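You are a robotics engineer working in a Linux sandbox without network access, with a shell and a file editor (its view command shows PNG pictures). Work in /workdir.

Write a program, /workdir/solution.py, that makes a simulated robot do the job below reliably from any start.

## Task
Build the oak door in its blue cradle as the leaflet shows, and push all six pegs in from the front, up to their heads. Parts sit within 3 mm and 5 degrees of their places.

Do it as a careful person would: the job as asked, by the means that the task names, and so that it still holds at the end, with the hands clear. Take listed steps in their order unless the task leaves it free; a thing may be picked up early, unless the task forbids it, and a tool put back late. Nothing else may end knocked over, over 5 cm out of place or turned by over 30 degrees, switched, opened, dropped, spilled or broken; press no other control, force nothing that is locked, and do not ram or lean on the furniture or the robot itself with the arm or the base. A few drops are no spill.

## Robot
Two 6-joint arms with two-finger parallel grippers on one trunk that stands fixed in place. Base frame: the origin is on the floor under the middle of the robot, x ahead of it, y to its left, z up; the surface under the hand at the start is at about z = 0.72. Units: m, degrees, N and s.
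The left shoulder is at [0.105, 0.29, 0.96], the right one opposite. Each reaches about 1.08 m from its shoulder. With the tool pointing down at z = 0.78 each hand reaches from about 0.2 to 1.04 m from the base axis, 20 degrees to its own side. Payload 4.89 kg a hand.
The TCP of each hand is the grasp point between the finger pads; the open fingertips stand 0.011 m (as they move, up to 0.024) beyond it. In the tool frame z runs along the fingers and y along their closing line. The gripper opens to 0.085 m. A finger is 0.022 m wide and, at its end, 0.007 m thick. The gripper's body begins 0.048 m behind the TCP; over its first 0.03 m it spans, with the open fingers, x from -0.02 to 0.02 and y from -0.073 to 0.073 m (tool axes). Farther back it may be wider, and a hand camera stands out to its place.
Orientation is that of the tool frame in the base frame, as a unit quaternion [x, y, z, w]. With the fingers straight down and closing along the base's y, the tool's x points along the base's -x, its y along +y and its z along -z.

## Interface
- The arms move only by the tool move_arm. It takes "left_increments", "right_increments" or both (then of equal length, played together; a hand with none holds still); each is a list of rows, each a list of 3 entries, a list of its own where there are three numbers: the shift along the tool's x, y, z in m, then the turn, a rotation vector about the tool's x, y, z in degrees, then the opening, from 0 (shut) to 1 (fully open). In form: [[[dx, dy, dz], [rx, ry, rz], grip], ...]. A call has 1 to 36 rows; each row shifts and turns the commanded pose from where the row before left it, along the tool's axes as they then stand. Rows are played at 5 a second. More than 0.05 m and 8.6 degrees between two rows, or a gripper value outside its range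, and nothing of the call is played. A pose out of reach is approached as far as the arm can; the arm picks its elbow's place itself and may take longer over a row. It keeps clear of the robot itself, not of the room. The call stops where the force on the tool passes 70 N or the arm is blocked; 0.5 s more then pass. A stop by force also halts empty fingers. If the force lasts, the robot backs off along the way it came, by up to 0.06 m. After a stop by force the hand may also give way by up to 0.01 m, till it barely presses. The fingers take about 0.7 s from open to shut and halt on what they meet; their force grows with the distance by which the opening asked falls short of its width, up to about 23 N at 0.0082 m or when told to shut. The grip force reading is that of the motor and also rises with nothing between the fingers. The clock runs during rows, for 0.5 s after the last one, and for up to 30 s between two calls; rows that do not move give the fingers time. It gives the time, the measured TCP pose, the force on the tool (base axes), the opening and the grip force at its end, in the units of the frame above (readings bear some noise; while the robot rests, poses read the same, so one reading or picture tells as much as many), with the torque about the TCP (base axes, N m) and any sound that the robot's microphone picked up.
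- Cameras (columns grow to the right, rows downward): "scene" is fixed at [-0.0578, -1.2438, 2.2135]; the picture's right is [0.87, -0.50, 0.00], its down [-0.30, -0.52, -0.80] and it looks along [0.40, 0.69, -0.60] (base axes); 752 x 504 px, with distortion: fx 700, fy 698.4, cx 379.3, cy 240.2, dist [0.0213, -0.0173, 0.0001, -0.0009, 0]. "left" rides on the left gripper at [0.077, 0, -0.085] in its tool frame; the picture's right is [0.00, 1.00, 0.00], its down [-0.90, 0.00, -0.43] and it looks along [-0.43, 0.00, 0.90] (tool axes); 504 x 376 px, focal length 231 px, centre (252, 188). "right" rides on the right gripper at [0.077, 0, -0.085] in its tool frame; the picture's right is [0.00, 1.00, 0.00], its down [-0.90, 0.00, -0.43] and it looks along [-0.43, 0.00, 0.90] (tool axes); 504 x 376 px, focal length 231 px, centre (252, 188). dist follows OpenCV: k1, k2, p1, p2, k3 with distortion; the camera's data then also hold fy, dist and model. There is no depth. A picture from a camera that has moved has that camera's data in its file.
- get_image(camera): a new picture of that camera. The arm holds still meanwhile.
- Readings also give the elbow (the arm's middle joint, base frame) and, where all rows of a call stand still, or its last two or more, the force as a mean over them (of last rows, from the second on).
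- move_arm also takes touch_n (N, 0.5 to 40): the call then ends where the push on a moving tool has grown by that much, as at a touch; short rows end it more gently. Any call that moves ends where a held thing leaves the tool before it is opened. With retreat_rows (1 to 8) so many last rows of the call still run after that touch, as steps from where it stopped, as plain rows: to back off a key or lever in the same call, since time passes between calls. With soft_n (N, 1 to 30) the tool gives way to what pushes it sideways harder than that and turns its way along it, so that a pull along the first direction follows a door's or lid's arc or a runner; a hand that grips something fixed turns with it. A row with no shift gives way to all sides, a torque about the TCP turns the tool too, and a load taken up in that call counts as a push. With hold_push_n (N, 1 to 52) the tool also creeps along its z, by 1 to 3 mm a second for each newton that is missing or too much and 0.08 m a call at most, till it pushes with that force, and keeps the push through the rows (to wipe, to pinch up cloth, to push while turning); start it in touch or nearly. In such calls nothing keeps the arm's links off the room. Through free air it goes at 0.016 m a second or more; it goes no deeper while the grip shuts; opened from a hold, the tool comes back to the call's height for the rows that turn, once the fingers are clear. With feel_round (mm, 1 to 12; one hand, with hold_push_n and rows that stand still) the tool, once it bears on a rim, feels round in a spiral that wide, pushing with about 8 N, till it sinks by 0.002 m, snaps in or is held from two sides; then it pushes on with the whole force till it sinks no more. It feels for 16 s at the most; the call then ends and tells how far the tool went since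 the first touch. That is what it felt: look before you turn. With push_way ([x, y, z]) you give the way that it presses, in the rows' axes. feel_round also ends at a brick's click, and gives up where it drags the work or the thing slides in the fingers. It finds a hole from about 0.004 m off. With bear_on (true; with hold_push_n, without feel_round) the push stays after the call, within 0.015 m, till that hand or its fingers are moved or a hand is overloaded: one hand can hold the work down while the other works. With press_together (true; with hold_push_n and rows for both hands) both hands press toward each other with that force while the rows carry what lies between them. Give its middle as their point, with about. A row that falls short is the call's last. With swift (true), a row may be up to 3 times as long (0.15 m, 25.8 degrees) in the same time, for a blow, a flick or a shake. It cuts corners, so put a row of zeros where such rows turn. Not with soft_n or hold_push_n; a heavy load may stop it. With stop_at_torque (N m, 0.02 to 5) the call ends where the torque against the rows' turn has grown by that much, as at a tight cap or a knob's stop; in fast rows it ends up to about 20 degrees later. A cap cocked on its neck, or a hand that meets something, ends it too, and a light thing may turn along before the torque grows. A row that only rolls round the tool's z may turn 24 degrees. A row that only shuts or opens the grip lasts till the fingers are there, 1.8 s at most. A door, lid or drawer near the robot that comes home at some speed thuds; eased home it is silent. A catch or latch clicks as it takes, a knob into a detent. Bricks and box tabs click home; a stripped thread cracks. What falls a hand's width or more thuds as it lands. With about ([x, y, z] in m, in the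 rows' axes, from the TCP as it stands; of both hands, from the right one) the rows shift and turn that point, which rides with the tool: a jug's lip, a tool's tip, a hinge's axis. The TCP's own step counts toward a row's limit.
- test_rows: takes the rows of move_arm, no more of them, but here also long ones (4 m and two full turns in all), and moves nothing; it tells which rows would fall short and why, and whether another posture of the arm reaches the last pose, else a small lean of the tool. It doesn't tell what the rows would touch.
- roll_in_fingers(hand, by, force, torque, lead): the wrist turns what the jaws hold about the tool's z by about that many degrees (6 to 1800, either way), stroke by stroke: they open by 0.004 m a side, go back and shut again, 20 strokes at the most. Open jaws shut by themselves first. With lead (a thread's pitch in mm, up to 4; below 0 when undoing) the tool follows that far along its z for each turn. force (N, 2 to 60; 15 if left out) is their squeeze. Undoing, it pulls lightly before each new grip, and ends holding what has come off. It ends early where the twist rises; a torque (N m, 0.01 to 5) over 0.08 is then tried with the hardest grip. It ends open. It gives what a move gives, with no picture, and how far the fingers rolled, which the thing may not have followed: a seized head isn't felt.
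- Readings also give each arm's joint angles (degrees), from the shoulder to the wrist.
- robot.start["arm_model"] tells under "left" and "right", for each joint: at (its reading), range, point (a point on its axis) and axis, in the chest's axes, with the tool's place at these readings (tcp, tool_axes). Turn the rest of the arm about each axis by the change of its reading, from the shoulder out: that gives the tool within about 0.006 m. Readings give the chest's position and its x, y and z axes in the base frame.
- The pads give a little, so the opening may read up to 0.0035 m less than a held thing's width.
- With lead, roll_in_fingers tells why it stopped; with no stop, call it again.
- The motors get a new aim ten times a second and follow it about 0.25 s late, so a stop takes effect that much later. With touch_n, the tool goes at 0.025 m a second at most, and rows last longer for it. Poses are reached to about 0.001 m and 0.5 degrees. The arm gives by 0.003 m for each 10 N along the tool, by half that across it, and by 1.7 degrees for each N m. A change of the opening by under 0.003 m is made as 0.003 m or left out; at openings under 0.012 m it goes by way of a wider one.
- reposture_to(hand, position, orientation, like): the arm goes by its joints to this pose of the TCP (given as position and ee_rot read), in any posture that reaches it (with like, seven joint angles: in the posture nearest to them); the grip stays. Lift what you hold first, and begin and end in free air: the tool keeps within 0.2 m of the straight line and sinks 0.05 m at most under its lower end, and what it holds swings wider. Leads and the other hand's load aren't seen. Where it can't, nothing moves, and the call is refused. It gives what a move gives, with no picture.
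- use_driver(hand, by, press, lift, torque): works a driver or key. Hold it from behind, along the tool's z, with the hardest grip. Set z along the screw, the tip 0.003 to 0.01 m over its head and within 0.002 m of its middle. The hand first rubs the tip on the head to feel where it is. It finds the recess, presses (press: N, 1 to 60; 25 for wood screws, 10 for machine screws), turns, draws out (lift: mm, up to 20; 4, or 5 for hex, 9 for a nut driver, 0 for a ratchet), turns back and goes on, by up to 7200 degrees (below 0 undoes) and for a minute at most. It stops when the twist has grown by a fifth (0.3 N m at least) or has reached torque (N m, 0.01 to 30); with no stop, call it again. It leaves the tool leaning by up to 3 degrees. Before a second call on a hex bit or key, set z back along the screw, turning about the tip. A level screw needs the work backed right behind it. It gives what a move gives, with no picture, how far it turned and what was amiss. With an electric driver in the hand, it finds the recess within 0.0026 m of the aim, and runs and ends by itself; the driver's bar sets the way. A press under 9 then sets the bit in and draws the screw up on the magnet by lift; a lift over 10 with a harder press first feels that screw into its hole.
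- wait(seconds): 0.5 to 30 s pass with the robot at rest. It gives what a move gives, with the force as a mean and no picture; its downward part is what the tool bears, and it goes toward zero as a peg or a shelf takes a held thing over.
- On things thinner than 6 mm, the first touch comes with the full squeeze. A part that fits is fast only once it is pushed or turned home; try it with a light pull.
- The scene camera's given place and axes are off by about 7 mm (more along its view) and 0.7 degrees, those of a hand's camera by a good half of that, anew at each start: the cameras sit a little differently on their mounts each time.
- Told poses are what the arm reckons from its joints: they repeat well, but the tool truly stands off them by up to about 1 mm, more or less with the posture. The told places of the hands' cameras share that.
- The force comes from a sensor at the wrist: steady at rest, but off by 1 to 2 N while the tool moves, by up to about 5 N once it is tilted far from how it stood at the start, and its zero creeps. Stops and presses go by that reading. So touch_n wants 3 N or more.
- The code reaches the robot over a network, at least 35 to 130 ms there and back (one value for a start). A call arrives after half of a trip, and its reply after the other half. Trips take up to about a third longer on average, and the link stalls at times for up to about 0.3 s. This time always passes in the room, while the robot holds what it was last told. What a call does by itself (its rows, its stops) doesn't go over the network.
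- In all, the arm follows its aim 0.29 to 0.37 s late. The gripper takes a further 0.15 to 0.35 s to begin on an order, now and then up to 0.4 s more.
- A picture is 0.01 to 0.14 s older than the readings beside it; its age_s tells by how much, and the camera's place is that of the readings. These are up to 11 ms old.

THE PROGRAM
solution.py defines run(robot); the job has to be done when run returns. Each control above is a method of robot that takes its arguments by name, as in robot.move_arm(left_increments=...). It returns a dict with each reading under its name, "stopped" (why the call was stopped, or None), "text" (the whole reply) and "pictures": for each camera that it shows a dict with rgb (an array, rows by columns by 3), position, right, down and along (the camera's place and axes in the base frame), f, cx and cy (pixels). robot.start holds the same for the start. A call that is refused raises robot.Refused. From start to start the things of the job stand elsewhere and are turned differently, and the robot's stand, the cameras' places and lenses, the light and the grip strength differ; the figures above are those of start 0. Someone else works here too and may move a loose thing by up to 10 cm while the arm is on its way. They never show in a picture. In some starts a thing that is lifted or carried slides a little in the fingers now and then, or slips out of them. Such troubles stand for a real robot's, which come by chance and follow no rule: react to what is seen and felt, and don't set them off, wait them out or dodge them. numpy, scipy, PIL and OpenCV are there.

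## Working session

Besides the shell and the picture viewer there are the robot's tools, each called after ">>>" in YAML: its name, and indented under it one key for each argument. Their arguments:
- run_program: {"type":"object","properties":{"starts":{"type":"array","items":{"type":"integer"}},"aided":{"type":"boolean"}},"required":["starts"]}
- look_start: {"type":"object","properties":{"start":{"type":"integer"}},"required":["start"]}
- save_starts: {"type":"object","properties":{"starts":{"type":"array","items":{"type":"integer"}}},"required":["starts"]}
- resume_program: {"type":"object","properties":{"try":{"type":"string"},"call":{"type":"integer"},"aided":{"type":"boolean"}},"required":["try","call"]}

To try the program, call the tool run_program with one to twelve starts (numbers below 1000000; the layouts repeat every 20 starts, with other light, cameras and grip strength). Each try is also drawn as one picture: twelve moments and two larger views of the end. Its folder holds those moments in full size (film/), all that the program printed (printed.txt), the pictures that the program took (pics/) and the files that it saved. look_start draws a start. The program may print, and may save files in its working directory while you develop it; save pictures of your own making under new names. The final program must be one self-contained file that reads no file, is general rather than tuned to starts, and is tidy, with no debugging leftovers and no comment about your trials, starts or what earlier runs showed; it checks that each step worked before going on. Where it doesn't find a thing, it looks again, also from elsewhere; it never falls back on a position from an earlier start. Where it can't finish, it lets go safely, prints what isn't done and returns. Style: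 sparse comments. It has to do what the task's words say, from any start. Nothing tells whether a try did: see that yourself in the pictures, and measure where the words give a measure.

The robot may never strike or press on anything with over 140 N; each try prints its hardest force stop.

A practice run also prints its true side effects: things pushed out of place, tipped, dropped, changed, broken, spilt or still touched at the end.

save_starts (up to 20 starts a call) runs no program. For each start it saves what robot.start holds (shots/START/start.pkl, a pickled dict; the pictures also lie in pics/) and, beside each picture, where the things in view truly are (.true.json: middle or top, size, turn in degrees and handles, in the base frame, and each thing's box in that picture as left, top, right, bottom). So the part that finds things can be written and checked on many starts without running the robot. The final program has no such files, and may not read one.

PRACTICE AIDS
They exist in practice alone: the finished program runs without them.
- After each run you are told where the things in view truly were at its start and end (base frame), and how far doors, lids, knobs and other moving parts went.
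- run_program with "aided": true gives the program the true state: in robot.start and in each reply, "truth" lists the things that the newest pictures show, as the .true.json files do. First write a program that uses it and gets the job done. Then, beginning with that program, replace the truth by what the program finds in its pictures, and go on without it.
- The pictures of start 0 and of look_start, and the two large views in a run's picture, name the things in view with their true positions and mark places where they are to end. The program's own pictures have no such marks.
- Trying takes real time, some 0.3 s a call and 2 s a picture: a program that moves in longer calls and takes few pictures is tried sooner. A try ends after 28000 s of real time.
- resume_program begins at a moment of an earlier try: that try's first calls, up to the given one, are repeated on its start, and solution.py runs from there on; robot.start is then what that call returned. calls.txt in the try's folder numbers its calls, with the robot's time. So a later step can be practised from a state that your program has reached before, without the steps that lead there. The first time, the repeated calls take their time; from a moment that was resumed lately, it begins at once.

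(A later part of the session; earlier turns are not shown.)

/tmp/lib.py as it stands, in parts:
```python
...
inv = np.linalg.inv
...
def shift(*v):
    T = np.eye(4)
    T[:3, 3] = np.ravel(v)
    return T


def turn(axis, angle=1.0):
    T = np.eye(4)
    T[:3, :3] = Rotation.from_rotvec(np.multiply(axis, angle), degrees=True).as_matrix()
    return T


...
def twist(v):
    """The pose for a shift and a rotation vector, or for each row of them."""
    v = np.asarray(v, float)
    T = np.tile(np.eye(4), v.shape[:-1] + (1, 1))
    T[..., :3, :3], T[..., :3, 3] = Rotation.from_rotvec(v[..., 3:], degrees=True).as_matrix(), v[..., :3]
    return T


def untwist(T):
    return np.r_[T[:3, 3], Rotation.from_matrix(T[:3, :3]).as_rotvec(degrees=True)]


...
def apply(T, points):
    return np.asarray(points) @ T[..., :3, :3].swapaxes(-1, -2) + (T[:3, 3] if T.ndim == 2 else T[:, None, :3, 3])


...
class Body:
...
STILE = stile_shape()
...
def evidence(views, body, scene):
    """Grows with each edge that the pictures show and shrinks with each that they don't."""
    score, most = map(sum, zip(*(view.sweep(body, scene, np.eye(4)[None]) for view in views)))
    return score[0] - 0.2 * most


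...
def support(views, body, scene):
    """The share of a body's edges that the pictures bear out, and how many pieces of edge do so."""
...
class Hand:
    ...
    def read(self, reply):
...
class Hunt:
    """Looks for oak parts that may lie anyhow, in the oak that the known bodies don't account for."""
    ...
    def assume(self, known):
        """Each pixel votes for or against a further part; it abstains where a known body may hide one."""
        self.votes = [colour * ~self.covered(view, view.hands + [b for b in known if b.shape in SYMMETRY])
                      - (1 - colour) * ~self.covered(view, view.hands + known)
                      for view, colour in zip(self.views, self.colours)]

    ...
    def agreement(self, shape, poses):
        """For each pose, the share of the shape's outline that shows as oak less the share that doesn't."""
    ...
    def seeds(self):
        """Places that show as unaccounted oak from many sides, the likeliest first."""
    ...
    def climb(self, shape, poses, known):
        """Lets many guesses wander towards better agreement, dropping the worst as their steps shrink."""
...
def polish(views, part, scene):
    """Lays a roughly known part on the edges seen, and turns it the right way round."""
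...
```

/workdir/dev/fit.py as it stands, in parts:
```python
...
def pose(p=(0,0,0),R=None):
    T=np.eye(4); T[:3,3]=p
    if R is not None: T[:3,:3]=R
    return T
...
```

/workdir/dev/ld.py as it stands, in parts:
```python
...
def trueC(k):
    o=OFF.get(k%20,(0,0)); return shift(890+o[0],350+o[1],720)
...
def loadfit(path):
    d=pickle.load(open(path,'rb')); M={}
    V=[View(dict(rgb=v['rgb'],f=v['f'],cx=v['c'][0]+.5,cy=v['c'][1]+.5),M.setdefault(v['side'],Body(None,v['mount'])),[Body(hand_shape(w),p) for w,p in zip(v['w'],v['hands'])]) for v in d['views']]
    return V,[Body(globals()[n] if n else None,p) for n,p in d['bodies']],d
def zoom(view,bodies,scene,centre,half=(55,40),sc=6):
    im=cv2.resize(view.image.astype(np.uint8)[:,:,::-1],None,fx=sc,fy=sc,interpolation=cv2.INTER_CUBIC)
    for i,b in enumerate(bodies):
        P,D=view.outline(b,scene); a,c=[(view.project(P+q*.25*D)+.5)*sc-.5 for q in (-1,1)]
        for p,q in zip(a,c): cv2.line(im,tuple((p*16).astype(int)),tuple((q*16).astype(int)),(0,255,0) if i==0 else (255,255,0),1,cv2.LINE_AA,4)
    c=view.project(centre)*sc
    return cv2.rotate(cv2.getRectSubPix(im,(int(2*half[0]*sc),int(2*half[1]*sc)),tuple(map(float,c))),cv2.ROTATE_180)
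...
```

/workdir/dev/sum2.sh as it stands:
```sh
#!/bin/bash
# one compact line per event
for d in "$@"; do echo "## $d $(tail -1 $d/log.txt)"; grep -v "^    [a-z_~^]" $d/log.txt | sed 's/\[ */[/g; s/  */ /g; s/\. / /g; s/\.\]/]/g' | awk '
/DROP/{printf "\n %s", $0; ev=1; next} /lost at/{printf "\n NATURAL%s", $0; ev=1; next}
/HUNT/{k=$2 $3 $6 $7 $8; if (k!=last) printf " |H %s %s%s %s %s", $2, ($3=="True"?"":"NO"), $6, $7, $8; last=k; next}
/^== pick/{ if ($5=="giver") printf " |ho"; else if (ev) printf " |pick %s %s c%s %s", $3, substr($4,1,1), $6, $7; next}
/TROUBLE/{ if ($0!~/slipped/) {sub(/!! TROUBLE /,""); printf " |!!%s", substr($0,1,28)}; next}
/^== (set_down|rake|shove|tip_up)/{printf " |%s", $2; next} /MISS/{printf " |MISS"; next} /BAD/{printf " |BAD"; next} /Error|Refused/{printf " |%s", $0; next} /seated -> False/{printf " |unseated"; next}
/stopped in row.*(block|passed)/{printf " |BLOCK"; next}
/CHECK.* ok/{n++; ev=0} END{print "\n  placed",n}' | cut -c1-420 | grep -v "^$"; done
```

```bash
cd /workdir; bash dev/sum2.sh runs/033_start14[235]; for k in 142 143 145; do echo "#### $k"; grep -n -E "^==|TROUBLE|HUNT|DROP|CHECK|fit0|INSERT|stopped in" runs/033_start$k/log.txt | awk '/DROP/{n++} {a[NR]=$0; if (/DROP/) l=NR} END{for(i=l-2;i<=l+42&&i<=NR;i++) print a[i]}' | cut -c1-200; done
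```

```text
## runs/033_start142 done real 2120s
  DROP lower stile from [-113 9 120] |H stile [-111 8 23] |pick stile l c0.0 w22
  DROP left panel from [-88 -240 168] |H panel [-60 -237 45] |pick panel l c2.5 w14 |ho |!!the part isn't where it was |ho
  DROP upper stile from [-0 -0 302] |H stile NO[-841 -298 -2719] |H stile [94 -79 158] |shove |!!no hand can take a part for  |H stile [97 -80 154] |shove |!!no hand can take a part for  |H stile NO[100 -85 154] |shove |!!no hand can take a part for  |shove |!!no hand can take a part for  |shove |!!no hand can take a part for  |shove |!!no hand can take a part for  |shove |!!no hand can take a part for  |shove |!!no 
  placed 6
## runs/033_start143 done real 2645s
  DROP lower stile from [-28 -0 134] |!!the left hand was stopped: s |H stile NO[-890 -249 -2719] |H stile [1 1 92] |pick stile r c1.3 w45 |!!the fingers didn't close on  |H stile NO[2 2 94] |pick stile r c4.0 w45 |!!the fingers didn't close on  |H stile NO[2 11 94] |pick stile r c2.7 w45 |!!the part isn't where it was |H stile [33 -6 50] |pick stile l c0.7 w22 |set_down |pick stile r c0.1 w22 |set_down |pick stile r
  placed 
## runs/033_start145 done real 915s
  DROP lower stile from [-30 1 133] |H stile [20 8 83] |pick stile l c0.0 w22 |set_down |pick stile l c0.0 w22 |set_down |pick stile r c0.4 w22 |set_down |pick stile l c0.1 w22 |set_down |pick stile l c0.6 w22 |set_down |pick stile l c0.7 w22 |set_down |pick stile r c1.5 w22 |set_down |pick stile l c0.1 w22 |set_down |pick stile r c0.7 w22 |set_down |pick stile l c0.3 w22 |!!the right arm fell short
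 NATURAL #226 lost at [-544 -358 244] None of 11  |pick stile l c0.2 w22 |set_down |pick stile l c0.3 w22 |set_down |pick stile l c0.7 w22 |set_down |pick stile l c0.4 w22 |set_down |pick stile l c0.8 w22 |set_down |pick stile l c0.7 w22 |set_down |pick stile l c0.2 w22 |set_down |pick stile l c0.4 w22 |!!the right arm fell short
 NATURAL #368 lost at [-547 -322 210] None of 6 
  placed 
#### 142
304:  fit030 stile [-215.7   40.8   23.4   15.1  179.3   -0.2] moved [0.1 0.3 0.3 0.2 0.  0.1] sup [[0.68, 38.01], [0.69, 73.38]]
310:== place upper stile left z [-0. -0. -1.] cam [ 0. -1.  0.]
313:  DROP upper stile from [ -0.  -0. 302.]
317:!! TROUBLE the part slipped out of the fingers
318:== recover real 572s
319:== take_stock real 572s
333:  HUNT stile False tour 6 [ -841.  -298. -2719.] up [0. 0. 1.] sup 0.00 agree -10.00
347:  HUNT stile True tour 7 [ 94. -79. 158.] up [-0.32 -0.54  0.78] sup 0.46 agree 0.04
354:== free_up real 796s
355:== shove real 796s
358:!! TROUBLE no hand can take a part for the upper stile
359:== recover real 796s
360:== take_stock real 796s
374:  HUNT stile True tour 9 [ 97. -80. 154.] up [-0.34 -0.53  0.78] sup 0.45 agree 0.03
381:== free_up real 876s
382:== shove real 876s
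385:!! TROUBLE no hand can take a part for the upper stile
386:== recover real 876s
387:== take_stock real 876s
401:  HUNT stile False tour 11 [100. -85. 154.] up [ 0.31 -0.54 -0.79] sup 0.16 agree 0.04
413:  HUNT stile False tour 12 [100. -85. 154.] up [ 0.31 -0.54 -0.79] sup 0.18 agree 0.01
414:== free_up real 997s
415:== shove real 997s
418:!! TROUBLE no hand can take a part for the upper stile
419:== recover real 997s
420:== take_stock real 997s
434:  HUNT stile False tour 13 [100. -85. 154.] up [ 0.31 -0.54 -0.79] sup 0.22 agree 0.02
448:  HUNT stile False tour 14 [100. -85. 154.] up [ 0.31 -0.54 -0.79] sup 0.25 agree 0.04
449:== free_up real 1121s
450:== shove real 1121s
453:!! TROUBLE no hand can take a part for the upper stile
454:== recover real 1121s
455:== take_stock real 1121s
469:  HUNT stile False tour 15 [100. -85. 154.] up [ 0.31 -0.54 -0.79] sup 0.18 agree 0.04
483:  HUNT stile False tour 16 [100. -85. 154.] up [ 0.31 -0.54 -0.79] sup 0.21 agree 0.04
484:== free_up real 1230s
485:== shove real 1230s
488:!! TROUBLE no hand can take a part for the upper stile
489:== recover real 1230s
490:== take_stock real 1230s
504:  HUNT stile False tour 17 [100. -85. 154.] up [ 0.31 -0.54 -0.79] sup 0.12 agree 0.01
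516:  HUNT stile False tour 18 [100. -85. 154.] up [ 0.31 -0.54 -0.79] sup 0.16 agree -0.00
517:== free_up real 1334s
518:== shove real 1334s
521:!! TROUBLE no hand can take a part for the upper stile
#### 143
17:  fit001 stile [-91.4 -24.9  23.6   0.   -0.1  -8.4] moved [0.4 0.2 0.4 0.1 0.  0.1] sup [[0.87, 147.32], [0.68, 112.7]]
23:== place lower stile left z [-0. -0. -1.] cam [ 0. -1.  0.]
26:  DROP lower stile from [-28.  -0. 134.]
30:!! TROUBLE the part slipped out of the fingers
31:== recover real 121s
32:== take_stock real 121s
33:   #36 t95 l n6 at [ -2.7   0.9 155.7] err [   0.2    0.  -144.3] 0.0° F [0.3 0.2 0.6] w0.0  stopped in row 1 (left hand): the held thing left the tool; the commanded pose is now the 
34:!! TROUBLE the left hand was stopped: stopped in row 1 (left hand): the held thing left the tool; the commanded pose is now the measured one
35:== recover real 122s
36:== take_stock real 122s
51:  HUNT stile False tour 2 [ -890.  -249. -2719.] up [0. 0. 1.] sup 0.00 agree -10.00
64:  HUNT stile True tour 3 [ 1.  1. 92.] up [-0.75  0.01  0.66] sup 0.47 agree 0.95
71:== pick stile right  cost 1.3 w45 z [ 0.69  0.5  -0.53] cam [ 0.4  -0.87 -0.31] real 362s
74:  fit002 stile [   2.4    2.3   94.1    0.2 -142.5   -0. ] moved [ 1.7  0.  -1.5  0.1 -0.  -0.1] sup [[0.5, 23.84], [0.44, 25.33]]
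80:!! TROUBLE the fingers didn't close on the part
81:== recover real 371s
82:== take_stock real 371s
98:  HUNT stile False tour 5 [ 2.  2. 94.] up [ 0.61  0.   -0.79] sup 0.21 agree 0.35
112:  HUNT stile False tour 6 [ 2.  2. 94.] up [ 0.61  0.   -0.79] sup 0.22 agree 0.35
113:== pick stile right  cost 4.0 w45 z [ 0.69  0.5  -0.53] cam [-0.4   0.86  0.31] real 570s
116:  fit003 stile [   2.3   11.    94.1    0.  -142.5   -0.4] moved [-0.1 -0.3 -0.  -0.3  0.   0. ] sup [[0.33, 16.68], [0.24, 12.23]]
122:!! TROUBLE the fingers didn't close on the part
123:== recover real 584s
124:== take_stock real 584s
140:  HUNT stile False tour 7 [ 2. 11. 94.] up [ 0.61  0.   -0.79] sup 0.18 agree 0.33
153:  HUNT stile False tour 8 [ 2. 11. 94.] up [ 0.61  0.   -0.79] sup 0.20 agree 0.34
154:== pick stile right  cost 2.7 w45 z [ 0.69  0.5  -0.52] cam [ 0.4  -0.86 -0.31] real 787s
157:  fit004 stile [   2.4   23.    94.1   -0.  -142.5   -0.7] moved [ 0.1  0.  -0.1 -0.2  0.  -0. ] sup [[0.33, 16.37], [0.19, 11.51]]
158:!! TROUBLE the part isn't where it was
159:== recover real 798s
160:== take_stock real 798s
177:  HUNT stile True tour 9 [33. -6. 50.] up [-0.69  0.05 -0.72] sup 0.42 agree 0.75
184:== pick stile left  cost 0.7 w22 z [ 0. -0. -1.] cam [ 0.01 -1.    0.  ] real 883s
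188:  fit005 stile [-182.9   32.    23.3   -0.7  179.7   -0.1] moved [ 0.4 -0.5  0.1 -0.  -0.1 -0.1] sup [[0.78, 43.76], [0.63, 74.52]]
194:== set_down real 897s
198:   #259 t745 l n10 at [-290.6 -295.2   44.9] err [ 0.4  0.4 10.2] 0.3° F [-0.1  0.  -1.9] w22.0 {'touch_n': 4} stopped in row 6 (left hand): the force on the tool changed by as much as was asked; 
201:== pick stile right  cost 0.1 w22 z [ 0.   -0.26 -0.97] cam [ 0.    0.97 -0.26] real 914s
207:  fit006 stile [-290.  -320.3   23.4 -180.     0.5   -0.3] moved [-0.4  0.2  0.5 -0.1 -0.   0.1] sup [[0.57, 37.95], [0.77, 96.99]]
214:== set_down real 930s
217:   #277 t795 r n10 at [-290.7 -313.6   43.9] err [ 0.3  0.3 10. ] 0.3° F [-0.2  0.8 -0.8] w22.0 {'touch_n': 4} stopped in row 6 (right hand): the force on the tool changed by as much as was asked;
220:== pick stile right  cost 0.1 w22 z [-0.   -0.5  -0.87] cam [-0.   -0.87  0.5 ] real 946s
225:  fit007 stile [-290.9 -319.7   22.5  180.    -0.3    0. ] moved [-0.2 -0.1 -0.6 -0.2 -0.   0. ] sup [[0.55, 32.96], [0.75, 80.34]]
232:== set_down real 963s
235:   #294 t844 r n10 at [-290.9 -310.5   40.8] err [ 0.1 -0.7  9.2] 0.2° F [-0.9  2.2 -2.2] w22.0 {'touch_n': 4} stopped in row 7 (right hand): the force on the tool changed by as much as was asked;
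238:== pick stile right  cost 0.3 w22 z [ 0.   -0.26 -0.97] cam [-0.    0.97 -0.26] real 979s
#### 145
17:  fit001 stile [-122.8   66.9   22.5   -0.    -0.1   -1. ] moved [ 0.  -0.3 -0.4 -0.1  0.1 -0. ] sup [[0.81, 137.28], [0.88, 123.16]]
23:== place lower stile left z [-0.  0. -1.] cam [-0. -1. -0.]
26:  DROP lower stile from [-30.   1. 133.]
30:!! TROUBLE the part slipped out of the fingers
31:== recover real 118s
32:== take_stock real 118s
47:  HUNT stile True tour 2 [20.  8. 83.] up [-0.72  0.09  0.69] sup 0.54 agree 0.83
54:== pick stile left  cost 0.0 w22 z [-0.18  0.68 -0.71] cam [-0.18  0.68  0.71] real 229s
57:  fit002 stile [-212.7    5.5   23.1  -23.   178.3   -0. ] moved [-0.1 -0.   0.4 -0.  -0.   0.1] sup [[0.75, 48.6]]
62:== set_down real 240s
66:   #81 t234 l n10 at [-290.4 -335.8   38.4] err [ 0.6 -0.5  9.6] 0.2° F [ 0.8 -1.7  1.9] w22.1 {'touch_n': 4} stopped in row 6 (left hand): the force on the tool changed by as much as was asked; th
69:== pick stile left  cost 0.0 w22 z [-0.    0.26 -0.96] cam [-0.   -0.96 -0.26] real 276s
75:  fit003 stile [-290.8 -311.    22.7   -0.  -179.9    0.1] moved [-0.4  0.4 -0.6  0.3  0.   0. ] sup [[0.73, 41.69], [0.9, 110.34]]
82:== set_down real 306s
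85:   #99 t284 l n10 at [-291.5 -325.5   43.2] err [-0.5  0.2  9.5] 0.2° F [ 0.6 -0.5 -1.3] w22.1 {'touch_n': 4} stopped in row 6 (left hand): the force on the tool changed by as much as was asked; th
88:== pick stile right  cost 0.4 w22 z [-0.    0.5  -0.86] cam [0.   0.86 0.5 ] real 330s
93:  fit004 stile [-291.5 -318.9   23.1   -0.  -179.8   -0.1] moved [ 0.1 -0.2  0.2  0.1  0.1  0.1] sup [[0.87, 47.92], [0.89, 105.75]]
99:== set_down real 344s
103:   #116 t338 r n10 at [-291.6 -310.1   41.6] err [-0.6 -0.3  9.6] 0.5° F [-0.1  1.3 -1.2] w22.1 {'touch_n': 4} stopped in row 6 (right hand): the force on the tool changed by as much as was asked;
106:== pick stile left  cost 0.1 w22 z [ 0.   -0.27 -0.96] cam [-0.    0.96 -0.27] real 382s
111:  fit005 stile [-291.5 -320.4   23.1  180.     0.4    0.3] moved [ 0.1  0.1 -1.   0.5  0.  -0.1] sup [[0.71, 41.69], [0.89, 108.46]]
117:== set_down real 397s
120:   #132 t384 l n10 at [-290.8 -254.4   43.7] err [0.2 0.  9.6] 0.4° F [ 0.5  0.7 -3. ] w22.1 {'touch_n': 4} stopped in row 6 (left hand): the force on the tool changed by as much as was asked; the
123:== pick stile left  cost 0.6 w22 z [ 0. -0. -1.] cam [ 0.  1. -0.] real 417s
127:  fit006 stile [-290.7 -259.9   22.9  179.9   -0.5    0.4] moved [-0.   0.2 -0.2  0.1 -0.   0.1] sup [[0.8, 44.76], [0.85, 90.88]]
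133:== set_down real 430s
136:   #147 t423 l n10 at [-290.5 -139.7   44.2] err [0.5 0.  9.8] 0.4° F [ 0.1  0.8 -2. ] w22.1 {'touch_n': 4} stopped in row 6 (left hand): the force on the tool changed by as much as was asked; the
139:== pick stile left  cost 0.7 w22 z [ 0.01  0.26 -0.97] cam [0.   0.97 0.26] real 444s
143:  fit007 stile [-290.1 -140.    22.8 -180.     0.1   -0.3] moved [ 0.4 -0.   0.1  0.1 -0.1 -0.1] sup [[0.84, 44.32], [0.87, 99.35]]
149:== set_down real 456s
153:   #163 t470 l n10 at [-290.6  -13.8   43.1] err [0.4 0.5 9.4] 0.3° F [-0.7  0.8 -2.2] w22.1 {'touch_n': 4} stopped in row 6 (left hand): the force on the tool changed by as much as was asked; the
156:== pick stile right  cost 1.5 w22 z [ 0.    0.26 -0.97] cam [0.01 0.97 0.26] real 479s
161:  fit008 stile [-290.5  -20.6   22.6    0.4  180.    -0.1] moved [ 0.1 -0.1 -0.3 -0.1  0.  -0. ] sup [[0.89, 47.08], [0.82, 52.92]]
167:== set_down real 495s
171:   #180 t522 r n10 at [-291.  -254.6   42.9] err [ 0.  -0.4  9.4] 0.2° F [-0.4  1.1 -0.7] w22.1 {'touch_n': 4} stopped in row 6 (right hand): the force on the tool changed by as much as was asked;
174:== pick stile left  cost 0.1 w22 z [ 0.    0.26 -0.97] cam [ 0.   -0.97 -0.26] real 521s
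180:  fit009 stile [-290.6 -260.4   22.6  179.9    0.2    0.1] moved [ 0.3  0.  -0.3 -0.2 -0.  -0.1] sup [[0.73, 43.26], [0.9, 113.64]]
187:== set_down real 545s
191:   #199 t583 l n10 at [-290.8 -195.    43.5] err [ 0.2 -0.7  9.3] 0.4° F [-0.8  0.5 -2.2] w22.1 {'touch_n': 4} stopped in row 6 (left hand): the force on the tool changed by as much as was asked; 
194:== pick stile right  cost 0.7 w22 z [-0.  0. -1.] cam [0.01 1.   0.  ] real 562s
200:  fit010 stile [-291.  -200.8   22.5   -0.4 -179.8    0. ] moved [-0.1 -0.1 -0.7  0.3  0.  -0.1] sup [[0.86, 50.65], [0.85, 106.57]]
207:== set_down real 579s
211:   #218 t638 r n10 at [-291.3 -260.6   44.1] err [-0.3 -0.2  9.4] 0.3° F [-0.2 -0.2 -1.1] w22.1 {'touch_n': 4} stopped in row 7 (right hand): the force on the tool changed by as much as was asked;
214:== pick stile left  cost 0.3 w22 z [ 0.01  0.71 -0.71] cam [-0.    0.71  0.71] real 602s
219:!! TROUBLE the right arm fell short
```

```bash
cd /workdir && export OMP_NUM_THREADS=1 OPENBLAS_NUM_THREADS=1; cat > /tmp/z1.py <<'E'
exec(open('/workdir/dev/ld.py').read())
rows=[]
for run,k,tours,st in (('033_start145',145,(2,3),None),('033_start143',143,(3,4),None)):
    ims=[]
    for n in tours:
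        V,Bd,d=loadfit(f'/workdir/runs/{run}/tour{n}.pkl')
        print(run,n,len(V),[(apply(inv(trueC(k)),1000*np.array(t['centre'])),t['yaw'],t['tilt'],t['foot_top_z']) for t in d['truth'] if 'stile' in t['name']])
        c=apply(trueC(k),(0,0,90))
        for v in V[::3] if len(V)>4 else V: ims.append(cv2.resize(zoom(v,[],Bd,c,(130,80),2),(480,296)))
    rows+= [np.hstack((ims+[0*ims[0]]*8)[i:i+4]) for i in (0,4)]
cv2.imwrite('/tmp/z1.png',np.vstack(rows))
E
python3 /tmp/z1.py 2>&1 | cut -c1-700; cat src/c_vision.py | sed -n 60,208p
```

```text
033_start145 2 11 [(array([ 8.,  1., 93.]), -90.0, 58, [0.792, 0.834]), (array([-215.,   15.,   22.]), -75.0, 180, [0.72, 0.765])]
033_start145 3 4 [(array([ 8.,  1., 93.]), -90.0, 58, [0.792, 0.834]), (array([-215.,   15.,   22.]), -75.0, 180, [0.72, 0.765])]
033_start143 3 10 [(array([ 1.,  0., 95.]), -90.0, 90, [0.804, 0.826]), (array([-183.,   32.,   22.]), -89.0, 180, [0.72, 0.765])]
033_start143 4 4 [(array([ 1.,  0., 95.]), -90.0, 90, [0.804, 0.826]), (array([-183.,   32.,   22.]), -89.0, 180, [0.72, 0.765])]

    def edges(self, points, steps, reach):
        """For each piece of edge: the nearest edge in the picture, its normal and how clear it is."""
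        pixels, along = self.project(points), self.project(points + steps / 2) - self.project(points - steps / 2)
        length = norm(along, axis=1) + 1e-6
        normals = along[:, ::-1] * (-1, 1) / length[:, None]
        offsets = np.arange(-2 * reach - 2, 2 * reach + 2.01, 0.25)
        grid = (pixels[:, None, None] + along[:, None, None] * np.linspace(-0.4, 0.4, 7)[:, None, None]
                + normals[:, None, None] * offsets[:, None]).astype(np.float32).reshape(len(points), -1, 2)
        samples = cv2.remap(self.image, grid, None, cv2.INTER_CUBIC, borderMode=cv2.BORDER_REPLICATE)
        profile = samples.reshape(len(points), 7, -1, 3).mean(1)
        slope = 4 * norm(gaussian_filter1d(profile, 2, axis=1, order=1, mode="nearest"), axis=2)
        before, here, after = slope[:, :-2], slope[:, 1:-1], slope[:, 2:]
        merit = here * ((here > before) & (here >= after)) * np.exp(-0.5 * (offsets[1:-1] / reach) ** 2)
        best = np.arange(len(points)), merit.argmax(1)
        before, here, after = before[best], here[best], after[best]
        offset = offsets[1:-1][best[1]] + (before - after) / np.minimum(before - 2 * here + after, -1e-6) / 8
        clear = np.clip((here - 4) / 25, 0, 1) * (merit[best] > 0)
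        return np.where(clear > 0, offset, 0), normals, clear, np.clip((length - 1) / 6, 0, 1)

    def outline(self, body, scene):
        points, steps = apply(body.pose, body.shape.points), body.shape.steps @ body.pose[:3, :3].T
        rays = body.shape.points - apply(inv(body.pose), self.eye())
        shown = abs((rays * body.shape.normals).sum(1)) < 0.2 * norm(rays, axis=1)
        if body is not self.hand:
            shown[shown] = self.shows(points[shown], list(dict.fromkeys([body] + scene)))
        return points[shown], steps[shown]

    def match(self, body, scene, reach):
        points, steps = self.outline(body, scene)
        return (points, *self.edges(points, steps, reach)) if len(points) else None

    @cached_property
    def grain(self):
        """The direction of the picture's edges as a doubled angle, weighted by how clear they are."""
        smooth = np.log(cv2.GaussianBlur(self.image, (0, 0), 0.7) + 20)
        across, down = (cv2.Sobel(smooth, -1, *way) / 8 for way in ((1, 0), (0, 1)))
        field = np.dstack([(down ** 2 - across ** 2).sum(2), (-2 * across * down).sum(2)])
        return cv2.GaussianBlur(field / (norm(field, axis=2, keepdims=True) + 0.002), (0, 0), 0.7)

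    def sweep(self, body, scene, motions):
        """How well a body's edges agree with the picture after each of many small motions, and the most they could."""
        points, steps = self.outline(body, scene)
        if not len(points):
            return np.zeros(len(motions)), 0
        along = (self.project(points + steps / 2) - self.project(points - steps / 2)) @ (1, 1j) + 1e-6
        size = np.minimum(abs(along), 8)
        wanted = size * (along / abs(along)) ** 2
        scores = []
        for some in np.array_split(motions, len(motions) // 2000 + 1):
            seen = cv2.remap(self.grain, self.project(apply(some, points)).astype(np.float32), None, cv2.INTER_LINEAR)
            scores.append(seen[..., 0] @ wanted.real + seen[..., 1] @ wanted.imag)
        return np.concatenate(scores), size.sum()


def lattice(reach, step=2):
    """Twists on a grid round zero."""
    reach = np.r_[reach, np.zeros(6 - len(reach))]
    axes = [np.arange(-(r // s), r // s + 1) * s for r, s in zip(reach, np.broadcast_to(step, 6))]
    return np.stack(np.meshgrid(*axes), -1).reshape(-1, 6)


def snap(views, body, scene, twists, about=np.eye(4), reluctance=0):
    """Moves a body by the twist after which its edges agree best with the pictures, and tells how well they do."""
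    motions = about @ twist(twists) @ inv(about)
    scores, most = map(sum, zip(*(view.sweep(body, scene, motions) for view in views)))
    sizes = norm(twists / (abs(twists).max(0) + 1e-6), axis=1)
    best = (scores - reluctance * sizes * (most + 1)).argmax()
    body.pose = motions[best] @ body.pose
    return scores[best] / (most + 40)


def evidence(views, body, scene):
    """Grows with each edge that the pictures show and shrinks with each that they don't."""
    score, most = map(sum, zip(*(view.sweep(body, scene, np.eye(4)[None]) for view in views)))
    return score[0] - 0.2 * most


def hollowness(views, body, scene):
    """How much darker than their rims a body's holes and grooves show."""
    mouths, rims = np.transpose(HOLLOWS[body.shape], (1, 0, 2))
    points, total = apply(body.pose, [mouths, mouths + rims, mouths - rims]), 0
    for view in views:
        shown = view.shows(points.reshape(-1, 3), [body] + scene).reshape(3, -1).all(0)
        pixels = view.project(points).astype(np.float32)
        light = np.log(cv2.remap(view.image, pixels, None, cv2.INTER_LINEAR).sum(2) + 20)
        weights = shown * np.clip(norm(pixels[1] - pixels[0], axis=1) / 2 - 0.7, 0, 1)
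        total += (np.clip(light[1:].min(0) - light[0], 0, 0.6) - 0.15) @ weights
    return total


def align_mount(views):
    """Shifts a camera on its mount until the finger pads show where they are."""
    shifts = twist(lattice((11, 11, 20), 1))
    scores = sum(view.sweep(view.hand, [], view.camera() @ shifts @ inv(view.camera()))[0] for view in views)
    views[0].mount.pose = views[0].mount.pose @ inv(shifts[scores.argmax()])


def firmness(sigma, within=np.eye(4)):
    """Inverse covariance of a body's pose, from how far it may shift and turn in a frame that it stands within."""
    rates = np.array([untwist(within @ twist(1e-3 * way) @ inv(within)) for way in np.eye(6)]) * 1e3
    return rates / np.repeat(sigma, 6 // len(sigma)) ** 2 @ rates.T


def fit(views, loose, scene, anchors=(), reaches=FINE, arm_error=ARM_ERROR):
    """Moves the loose bodies, given with how far they may be off, until their edges lie on those seen."""
    bodies = [b for b in loose if b.shape] + list(anchors)
    scene = list(dict.fromkeys(scene + bodies))
    loose = {**loose, **{view.hand: arm_error for view in views}}
    slot = {body: slice(6 * i, 6 * i + 6) for i, body in enumerate(loose)}
    prior = block_diag(*(sigma if np.ndim(sigma) == 2 else firmness(sigma) for sigma in loose.values()))
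    first = {body: inv(body.pose) for body in loose}
    for reach in reaches:
        rows = [np.zeros((0, len(prior) + 2))]
        for view in views:
            camera = view.camera()
            for body in bodies + [view.hand] * (view.mount in loose):
                found = view.match(body, scene, reach)
                if found is None:
                    continue
                points, offsets, normals, clear, size = found
                local = apply(inv(camera), points)
                pull = np.c_[normals, -(normals * local[:, :2]).sum(1) / local[:, 2]] * view.focal / local[:, 2:]
                block = np.c_[np.zeros((len(points), len(prior))), offsets, clear * size / (1 + clear @ size / 30)]
                for mover, T, sign in ((body, body.pose, 1), (view.hand, view.hand.pose, -1), (view.mount, camera, -1)):
                    if mover in loose:
                        g = pull @ camera[:3, :3].T @ T[:3, :3]
                        block[:, slot[mover]] += sign * np.c_[g, np.radians(np.cross(apply(inv(T), points), g))]
                rows.append(block)
        rows = np.vstack(rows)
        J, offsets, weights = rows[:, :-2], rows[:, -2], rows[:, -1]
        moved, step = np.concatenate([untwist(first[b] @ b.pose) for b in loose]), np.zeros(len(prior))
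        for _ in range(6):
            weighted = J.T * (4 * weights / (1 + ((J @ step - offsets) / (0.45 * reach)) ** 2) ** 2)
            step = np.linalg.solve(weighted @ J + prior, weighted @ offsets - prior @ moved)
        for body in loose:
            body.pose = body.pose @ twist(step[slot[body]])


def support(views, body, scene):
    """The share of a body's edges that the pictures bear out, and how many pieces of edge do so."""
    good = total = 0
    for view in views:
        found = view.match(body, scene, 1)
        if found:
            _, offsets, _, clear, size = found
            good += (np.sqrt(clear) * np.exp(-(offsets / 0.8) ** 2)) @ size
            total += size.sum()
    return good / (total + 1), good
```

View /tmp/z1.png

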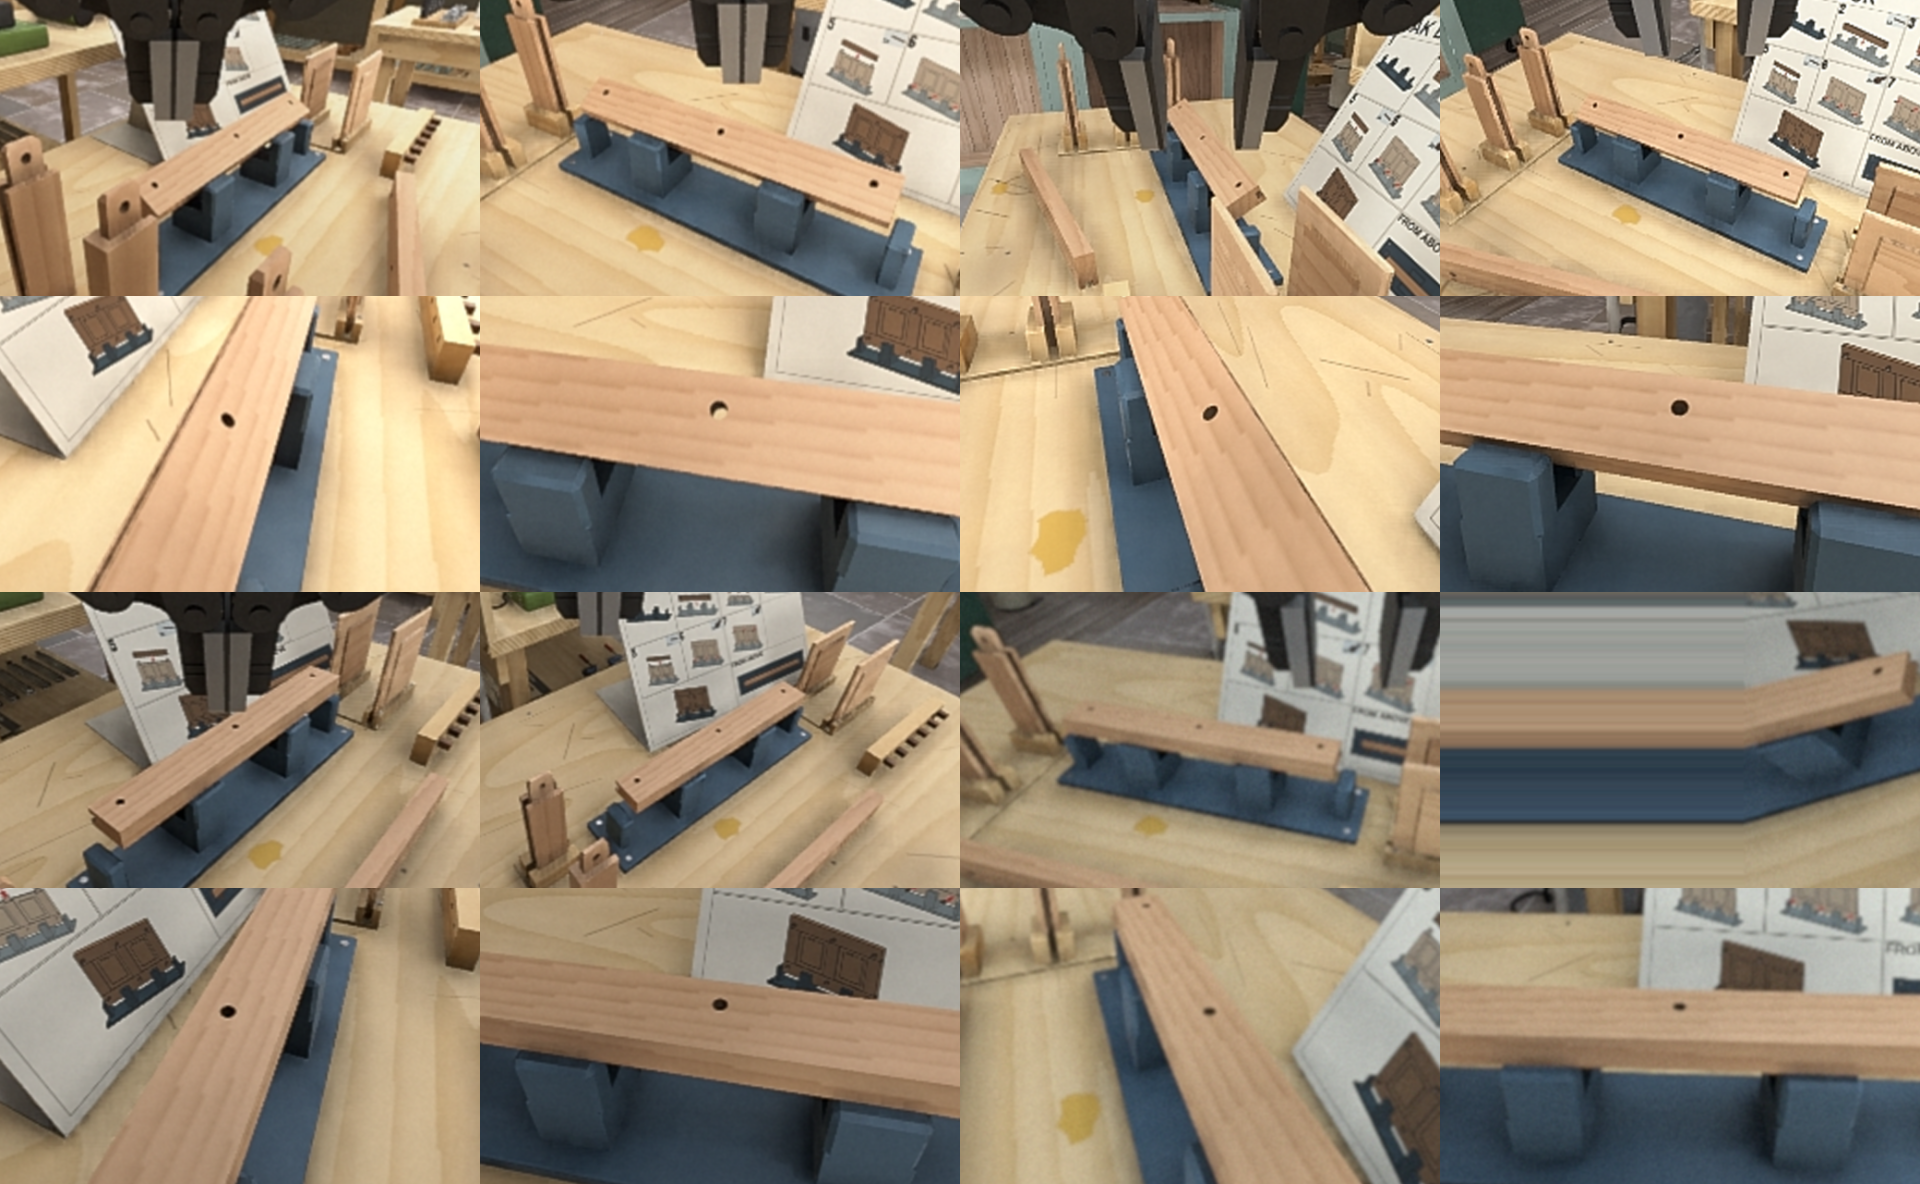

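```bash
cd /workdir && export OMP_NUM_THREADS=1 OPENBLAS_NUM_THREADS=1; cat dev/tb2.py; cat > /tmp/z4.py <<'E'
exec(open('/workdir/dev/ld.py').read())
run,k,n,c,tilt={'0':('033_start145',145,2,(8,1,93),58),'1':('033_start143',143,2,(1,0,95),90)}[sys.argv[1]]
V,Bd,d=loadfit(f'/workdir/runs/{run}/tour{n}.pkl'); C=Bd[0].pose
part=next(b for b in Bd if b.pose[2,3]<0); known=[b for b in Bd if b is not part]
h=Hunt(V,C); h.assume(known); T=Body(STILE,trueC(k)@shift(c)@turn(Y,tilt))
sh=lambda b:(untwist(inv(C)@b.pose)[:3].round(0),b.pose[2,:3].round(2),'ag %.2f sup %.2f ev %.0f'%(h.agreement(STILE,b.pose[None])[0],support(V,b,known)[0],evidence(V,b,known)))
print('truth',*sh(T)); polish(V,T,known); print('truth polished',*sh(T))
places=h.seeds()
for i in range(4):
    t=time.time(); g=twist(np.c_[np.resize(places,(200,3)),Rotation.random(200,i+1).as_rotvec(degrees=True)])
    b=Body(STILE,h.climb(STILE,g,known)); print('climb',*sh(b),round(time.time()-t)); polish(V,b,known); print('   pol',*sh(b),round(time.time()-t))
ims=[cv2.resize(cv2.rotate(np.hstack([v.image.astype(np.uint8)[:,:,::-1],np.dstack([(vt*127+127).astype(np.uint8)]*3)]),cv2.ROTATE_180),None,fx=.6,fy=.6) for v,vt in list(zip(V,h.votes))[:9]]
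cv2.imwrite(f'/tmp/z4_{sys.argv[1]}.png',np.vstack([np.hstack(ims[i:i+3]) for i in (0,3,6)]))
E
python3 /tmp/z4.py 0 > /tmp/a.txt 2>&1 & python3 /tmp/z4.py 1 > /tmp/b.txt 2>&1; wait; cat /tmp/a.txt /tmp/b.txt; python3 -c "
import cv2,numpy as np; cv2.imwrite('/tmp/z1.png',np.vstack([cv2.imread('/tmp/z4_0.png'),cv2.imread('/tmp/z4_1.png')]))"
```

```text
# hunts recorded in aided runs, against the truth
exec(open('/workdir/dev/ld.py').read())
import re
NAME={'stile':'stile','end':'end','centre':'centre','panel':'panel','peg':'peg'}; SH={'stile':STILE,'end':END_RAIL,'centre':CENTRE_RAIL,'panel':PANEL,'peg':PEG}
cases=[]
for run in sorted(sum((glob.glob(f'/workdir/runs/{p}_*') for p in sys.argv[2].split(',')),[])):
    for l in open(run+'/log.txt'):
        m=re.match(r'  HUNT (\w+) (\w+) tour (\d+) \[(.*?)\]',l)
        if m and os.path.exists(f'{run}/tour{int(m[3])+1}.pkl') and (not cases or cases[-1][:2]!=(run,m[1]) or norm(cases[-1][3]-np.array(m[4].split(),float))>15): cases.append((run,m[1],int(m[3]),np.array(m[4].split(),float),m[2]))
for run,name,n,at,was in cases[int(sys.argv[1])::2]:
    V,B,d=loadfit(f'{run}/tour{n}.pkl'); V2,_,d2=loadfit(f'{run}/tour{n+1}.pkl'); C=B[0].pose
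    if not d.get('truth'): continue
    part=min((b for b in B if b.shape is SH[name]),key=lambda b:support(V,b,B)[0]); K=[b for b in B if b is not part]; t0=time.time()
    ok=Hunt(V,C).find(part,K); t1=time.time()-t0
    T=d['truth']; T=T['things'] if isinstance(T,dict) else T
    t=min((t for t in T if name in t['name']),key=lambda t:norm(apply(inv(C),np.array(t['centre'])*1000)-at)); c=np.array(t['centre'])*1000
    a=part.pose; s0=support(V,part,K)[0]
    if ok and len(V2)<=4: polish(V+V2,part,K); lay_flat(V2,part,K,C)
    print(run[-11:],n,name,was,ok,'true',apply(inv(C),c).round(0),t['tilt'],'err',(a[:3,3]-c).round(1),'->',(part.pose[:3,3]-c).round(1),'up',part.pose[2,:3].round(2),'sup %.2f %.2f %.0fs'%(s0,support(V,part,K)[0],t1),flush=True)
truth [ 8.  1. 93.] [-0.85  0.    0.53] ag 0.85 sup 0.66 ev 2699
truth polished [ 8.  1. 93.] [ 0.83 -0.    0.55] ag 0.85 sup 0.77 ev 2643
climb [32. 18. 63.] [-0.28 -0.15 -0.95] ag 0.91 sup 0.30 ev 297 5
   pol [30. 10. 74.] [-0.68  0.14  0.72] ag 0.82 sup 0.42 ev 1128 6
climb [30. 18. 66.] [-0.36 -0.14 -0.92] ag 0.91 sup 0.30 ev 350 4
   pol [27. 10. 75.] [-0.72  0.15  0.68] ag 0.85 sup 0.50 ev 1459 6
climb [27. 17. 70.] [ 0.36  0.08 -0.93] ag 0.92 sup 0.28 ev 355 5
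   pol [21.  8. 82.] [-0.72  0.09  0.68] ag 0.84 sup 0.53 ev 1678 7
climb [32. 20. 63.] [-0.34 -0.13 -0.93] ag 0.91 sup 0.27 ev 273 5
   pol [27. 15. 75.] [-0.72 -0.13 -0.69] ag 0.85 sup 0.53 ev 1487 7
truth [ 1. -0. 96.] [-1.  0.  0.] ag 0.94 sup 0.66 ev 2534
truth polished [ 0.  0. 96.] [-1.    0.   -0.01] ag 0.95 sup 0.77 ev 2659
climb [26. 10. 66.] [-0.3  -0.08 -0.95] ag 1.03 sup 0.30 ev 273 5
   pol [19.  2. 79.] [-0.68 -0.1  -0.73] ag 0.96 sup 0.37 ev 810 6
climb [24. 10. 70.] [-0.33  0.06  0.94] ag 1.03 sup 0.28 ev 395 4
   pol [13.  8. 83.] [-0.73 -0.04 -0.69] ag 0.96 sup 0.37 ev 1396 6
climb [26. 10. 67.] [-0.33  0.07  0.94] ag 1.03 sup 0.28 ev 281 5
   pol [17.  6. 79.] [-0.73 -0.04 -0.68] ag 0.97 sup 0.34 ev 1290 7
climb [26. 10. 67.] [-0.31 -0.08 -0.95] ag 1.03 sup 0.29 ev 294 5
   pol [20.  2. 79.] [-0.68 -0.09 -0.72] ag 0.96 sup 0.37 ev 821 6
```

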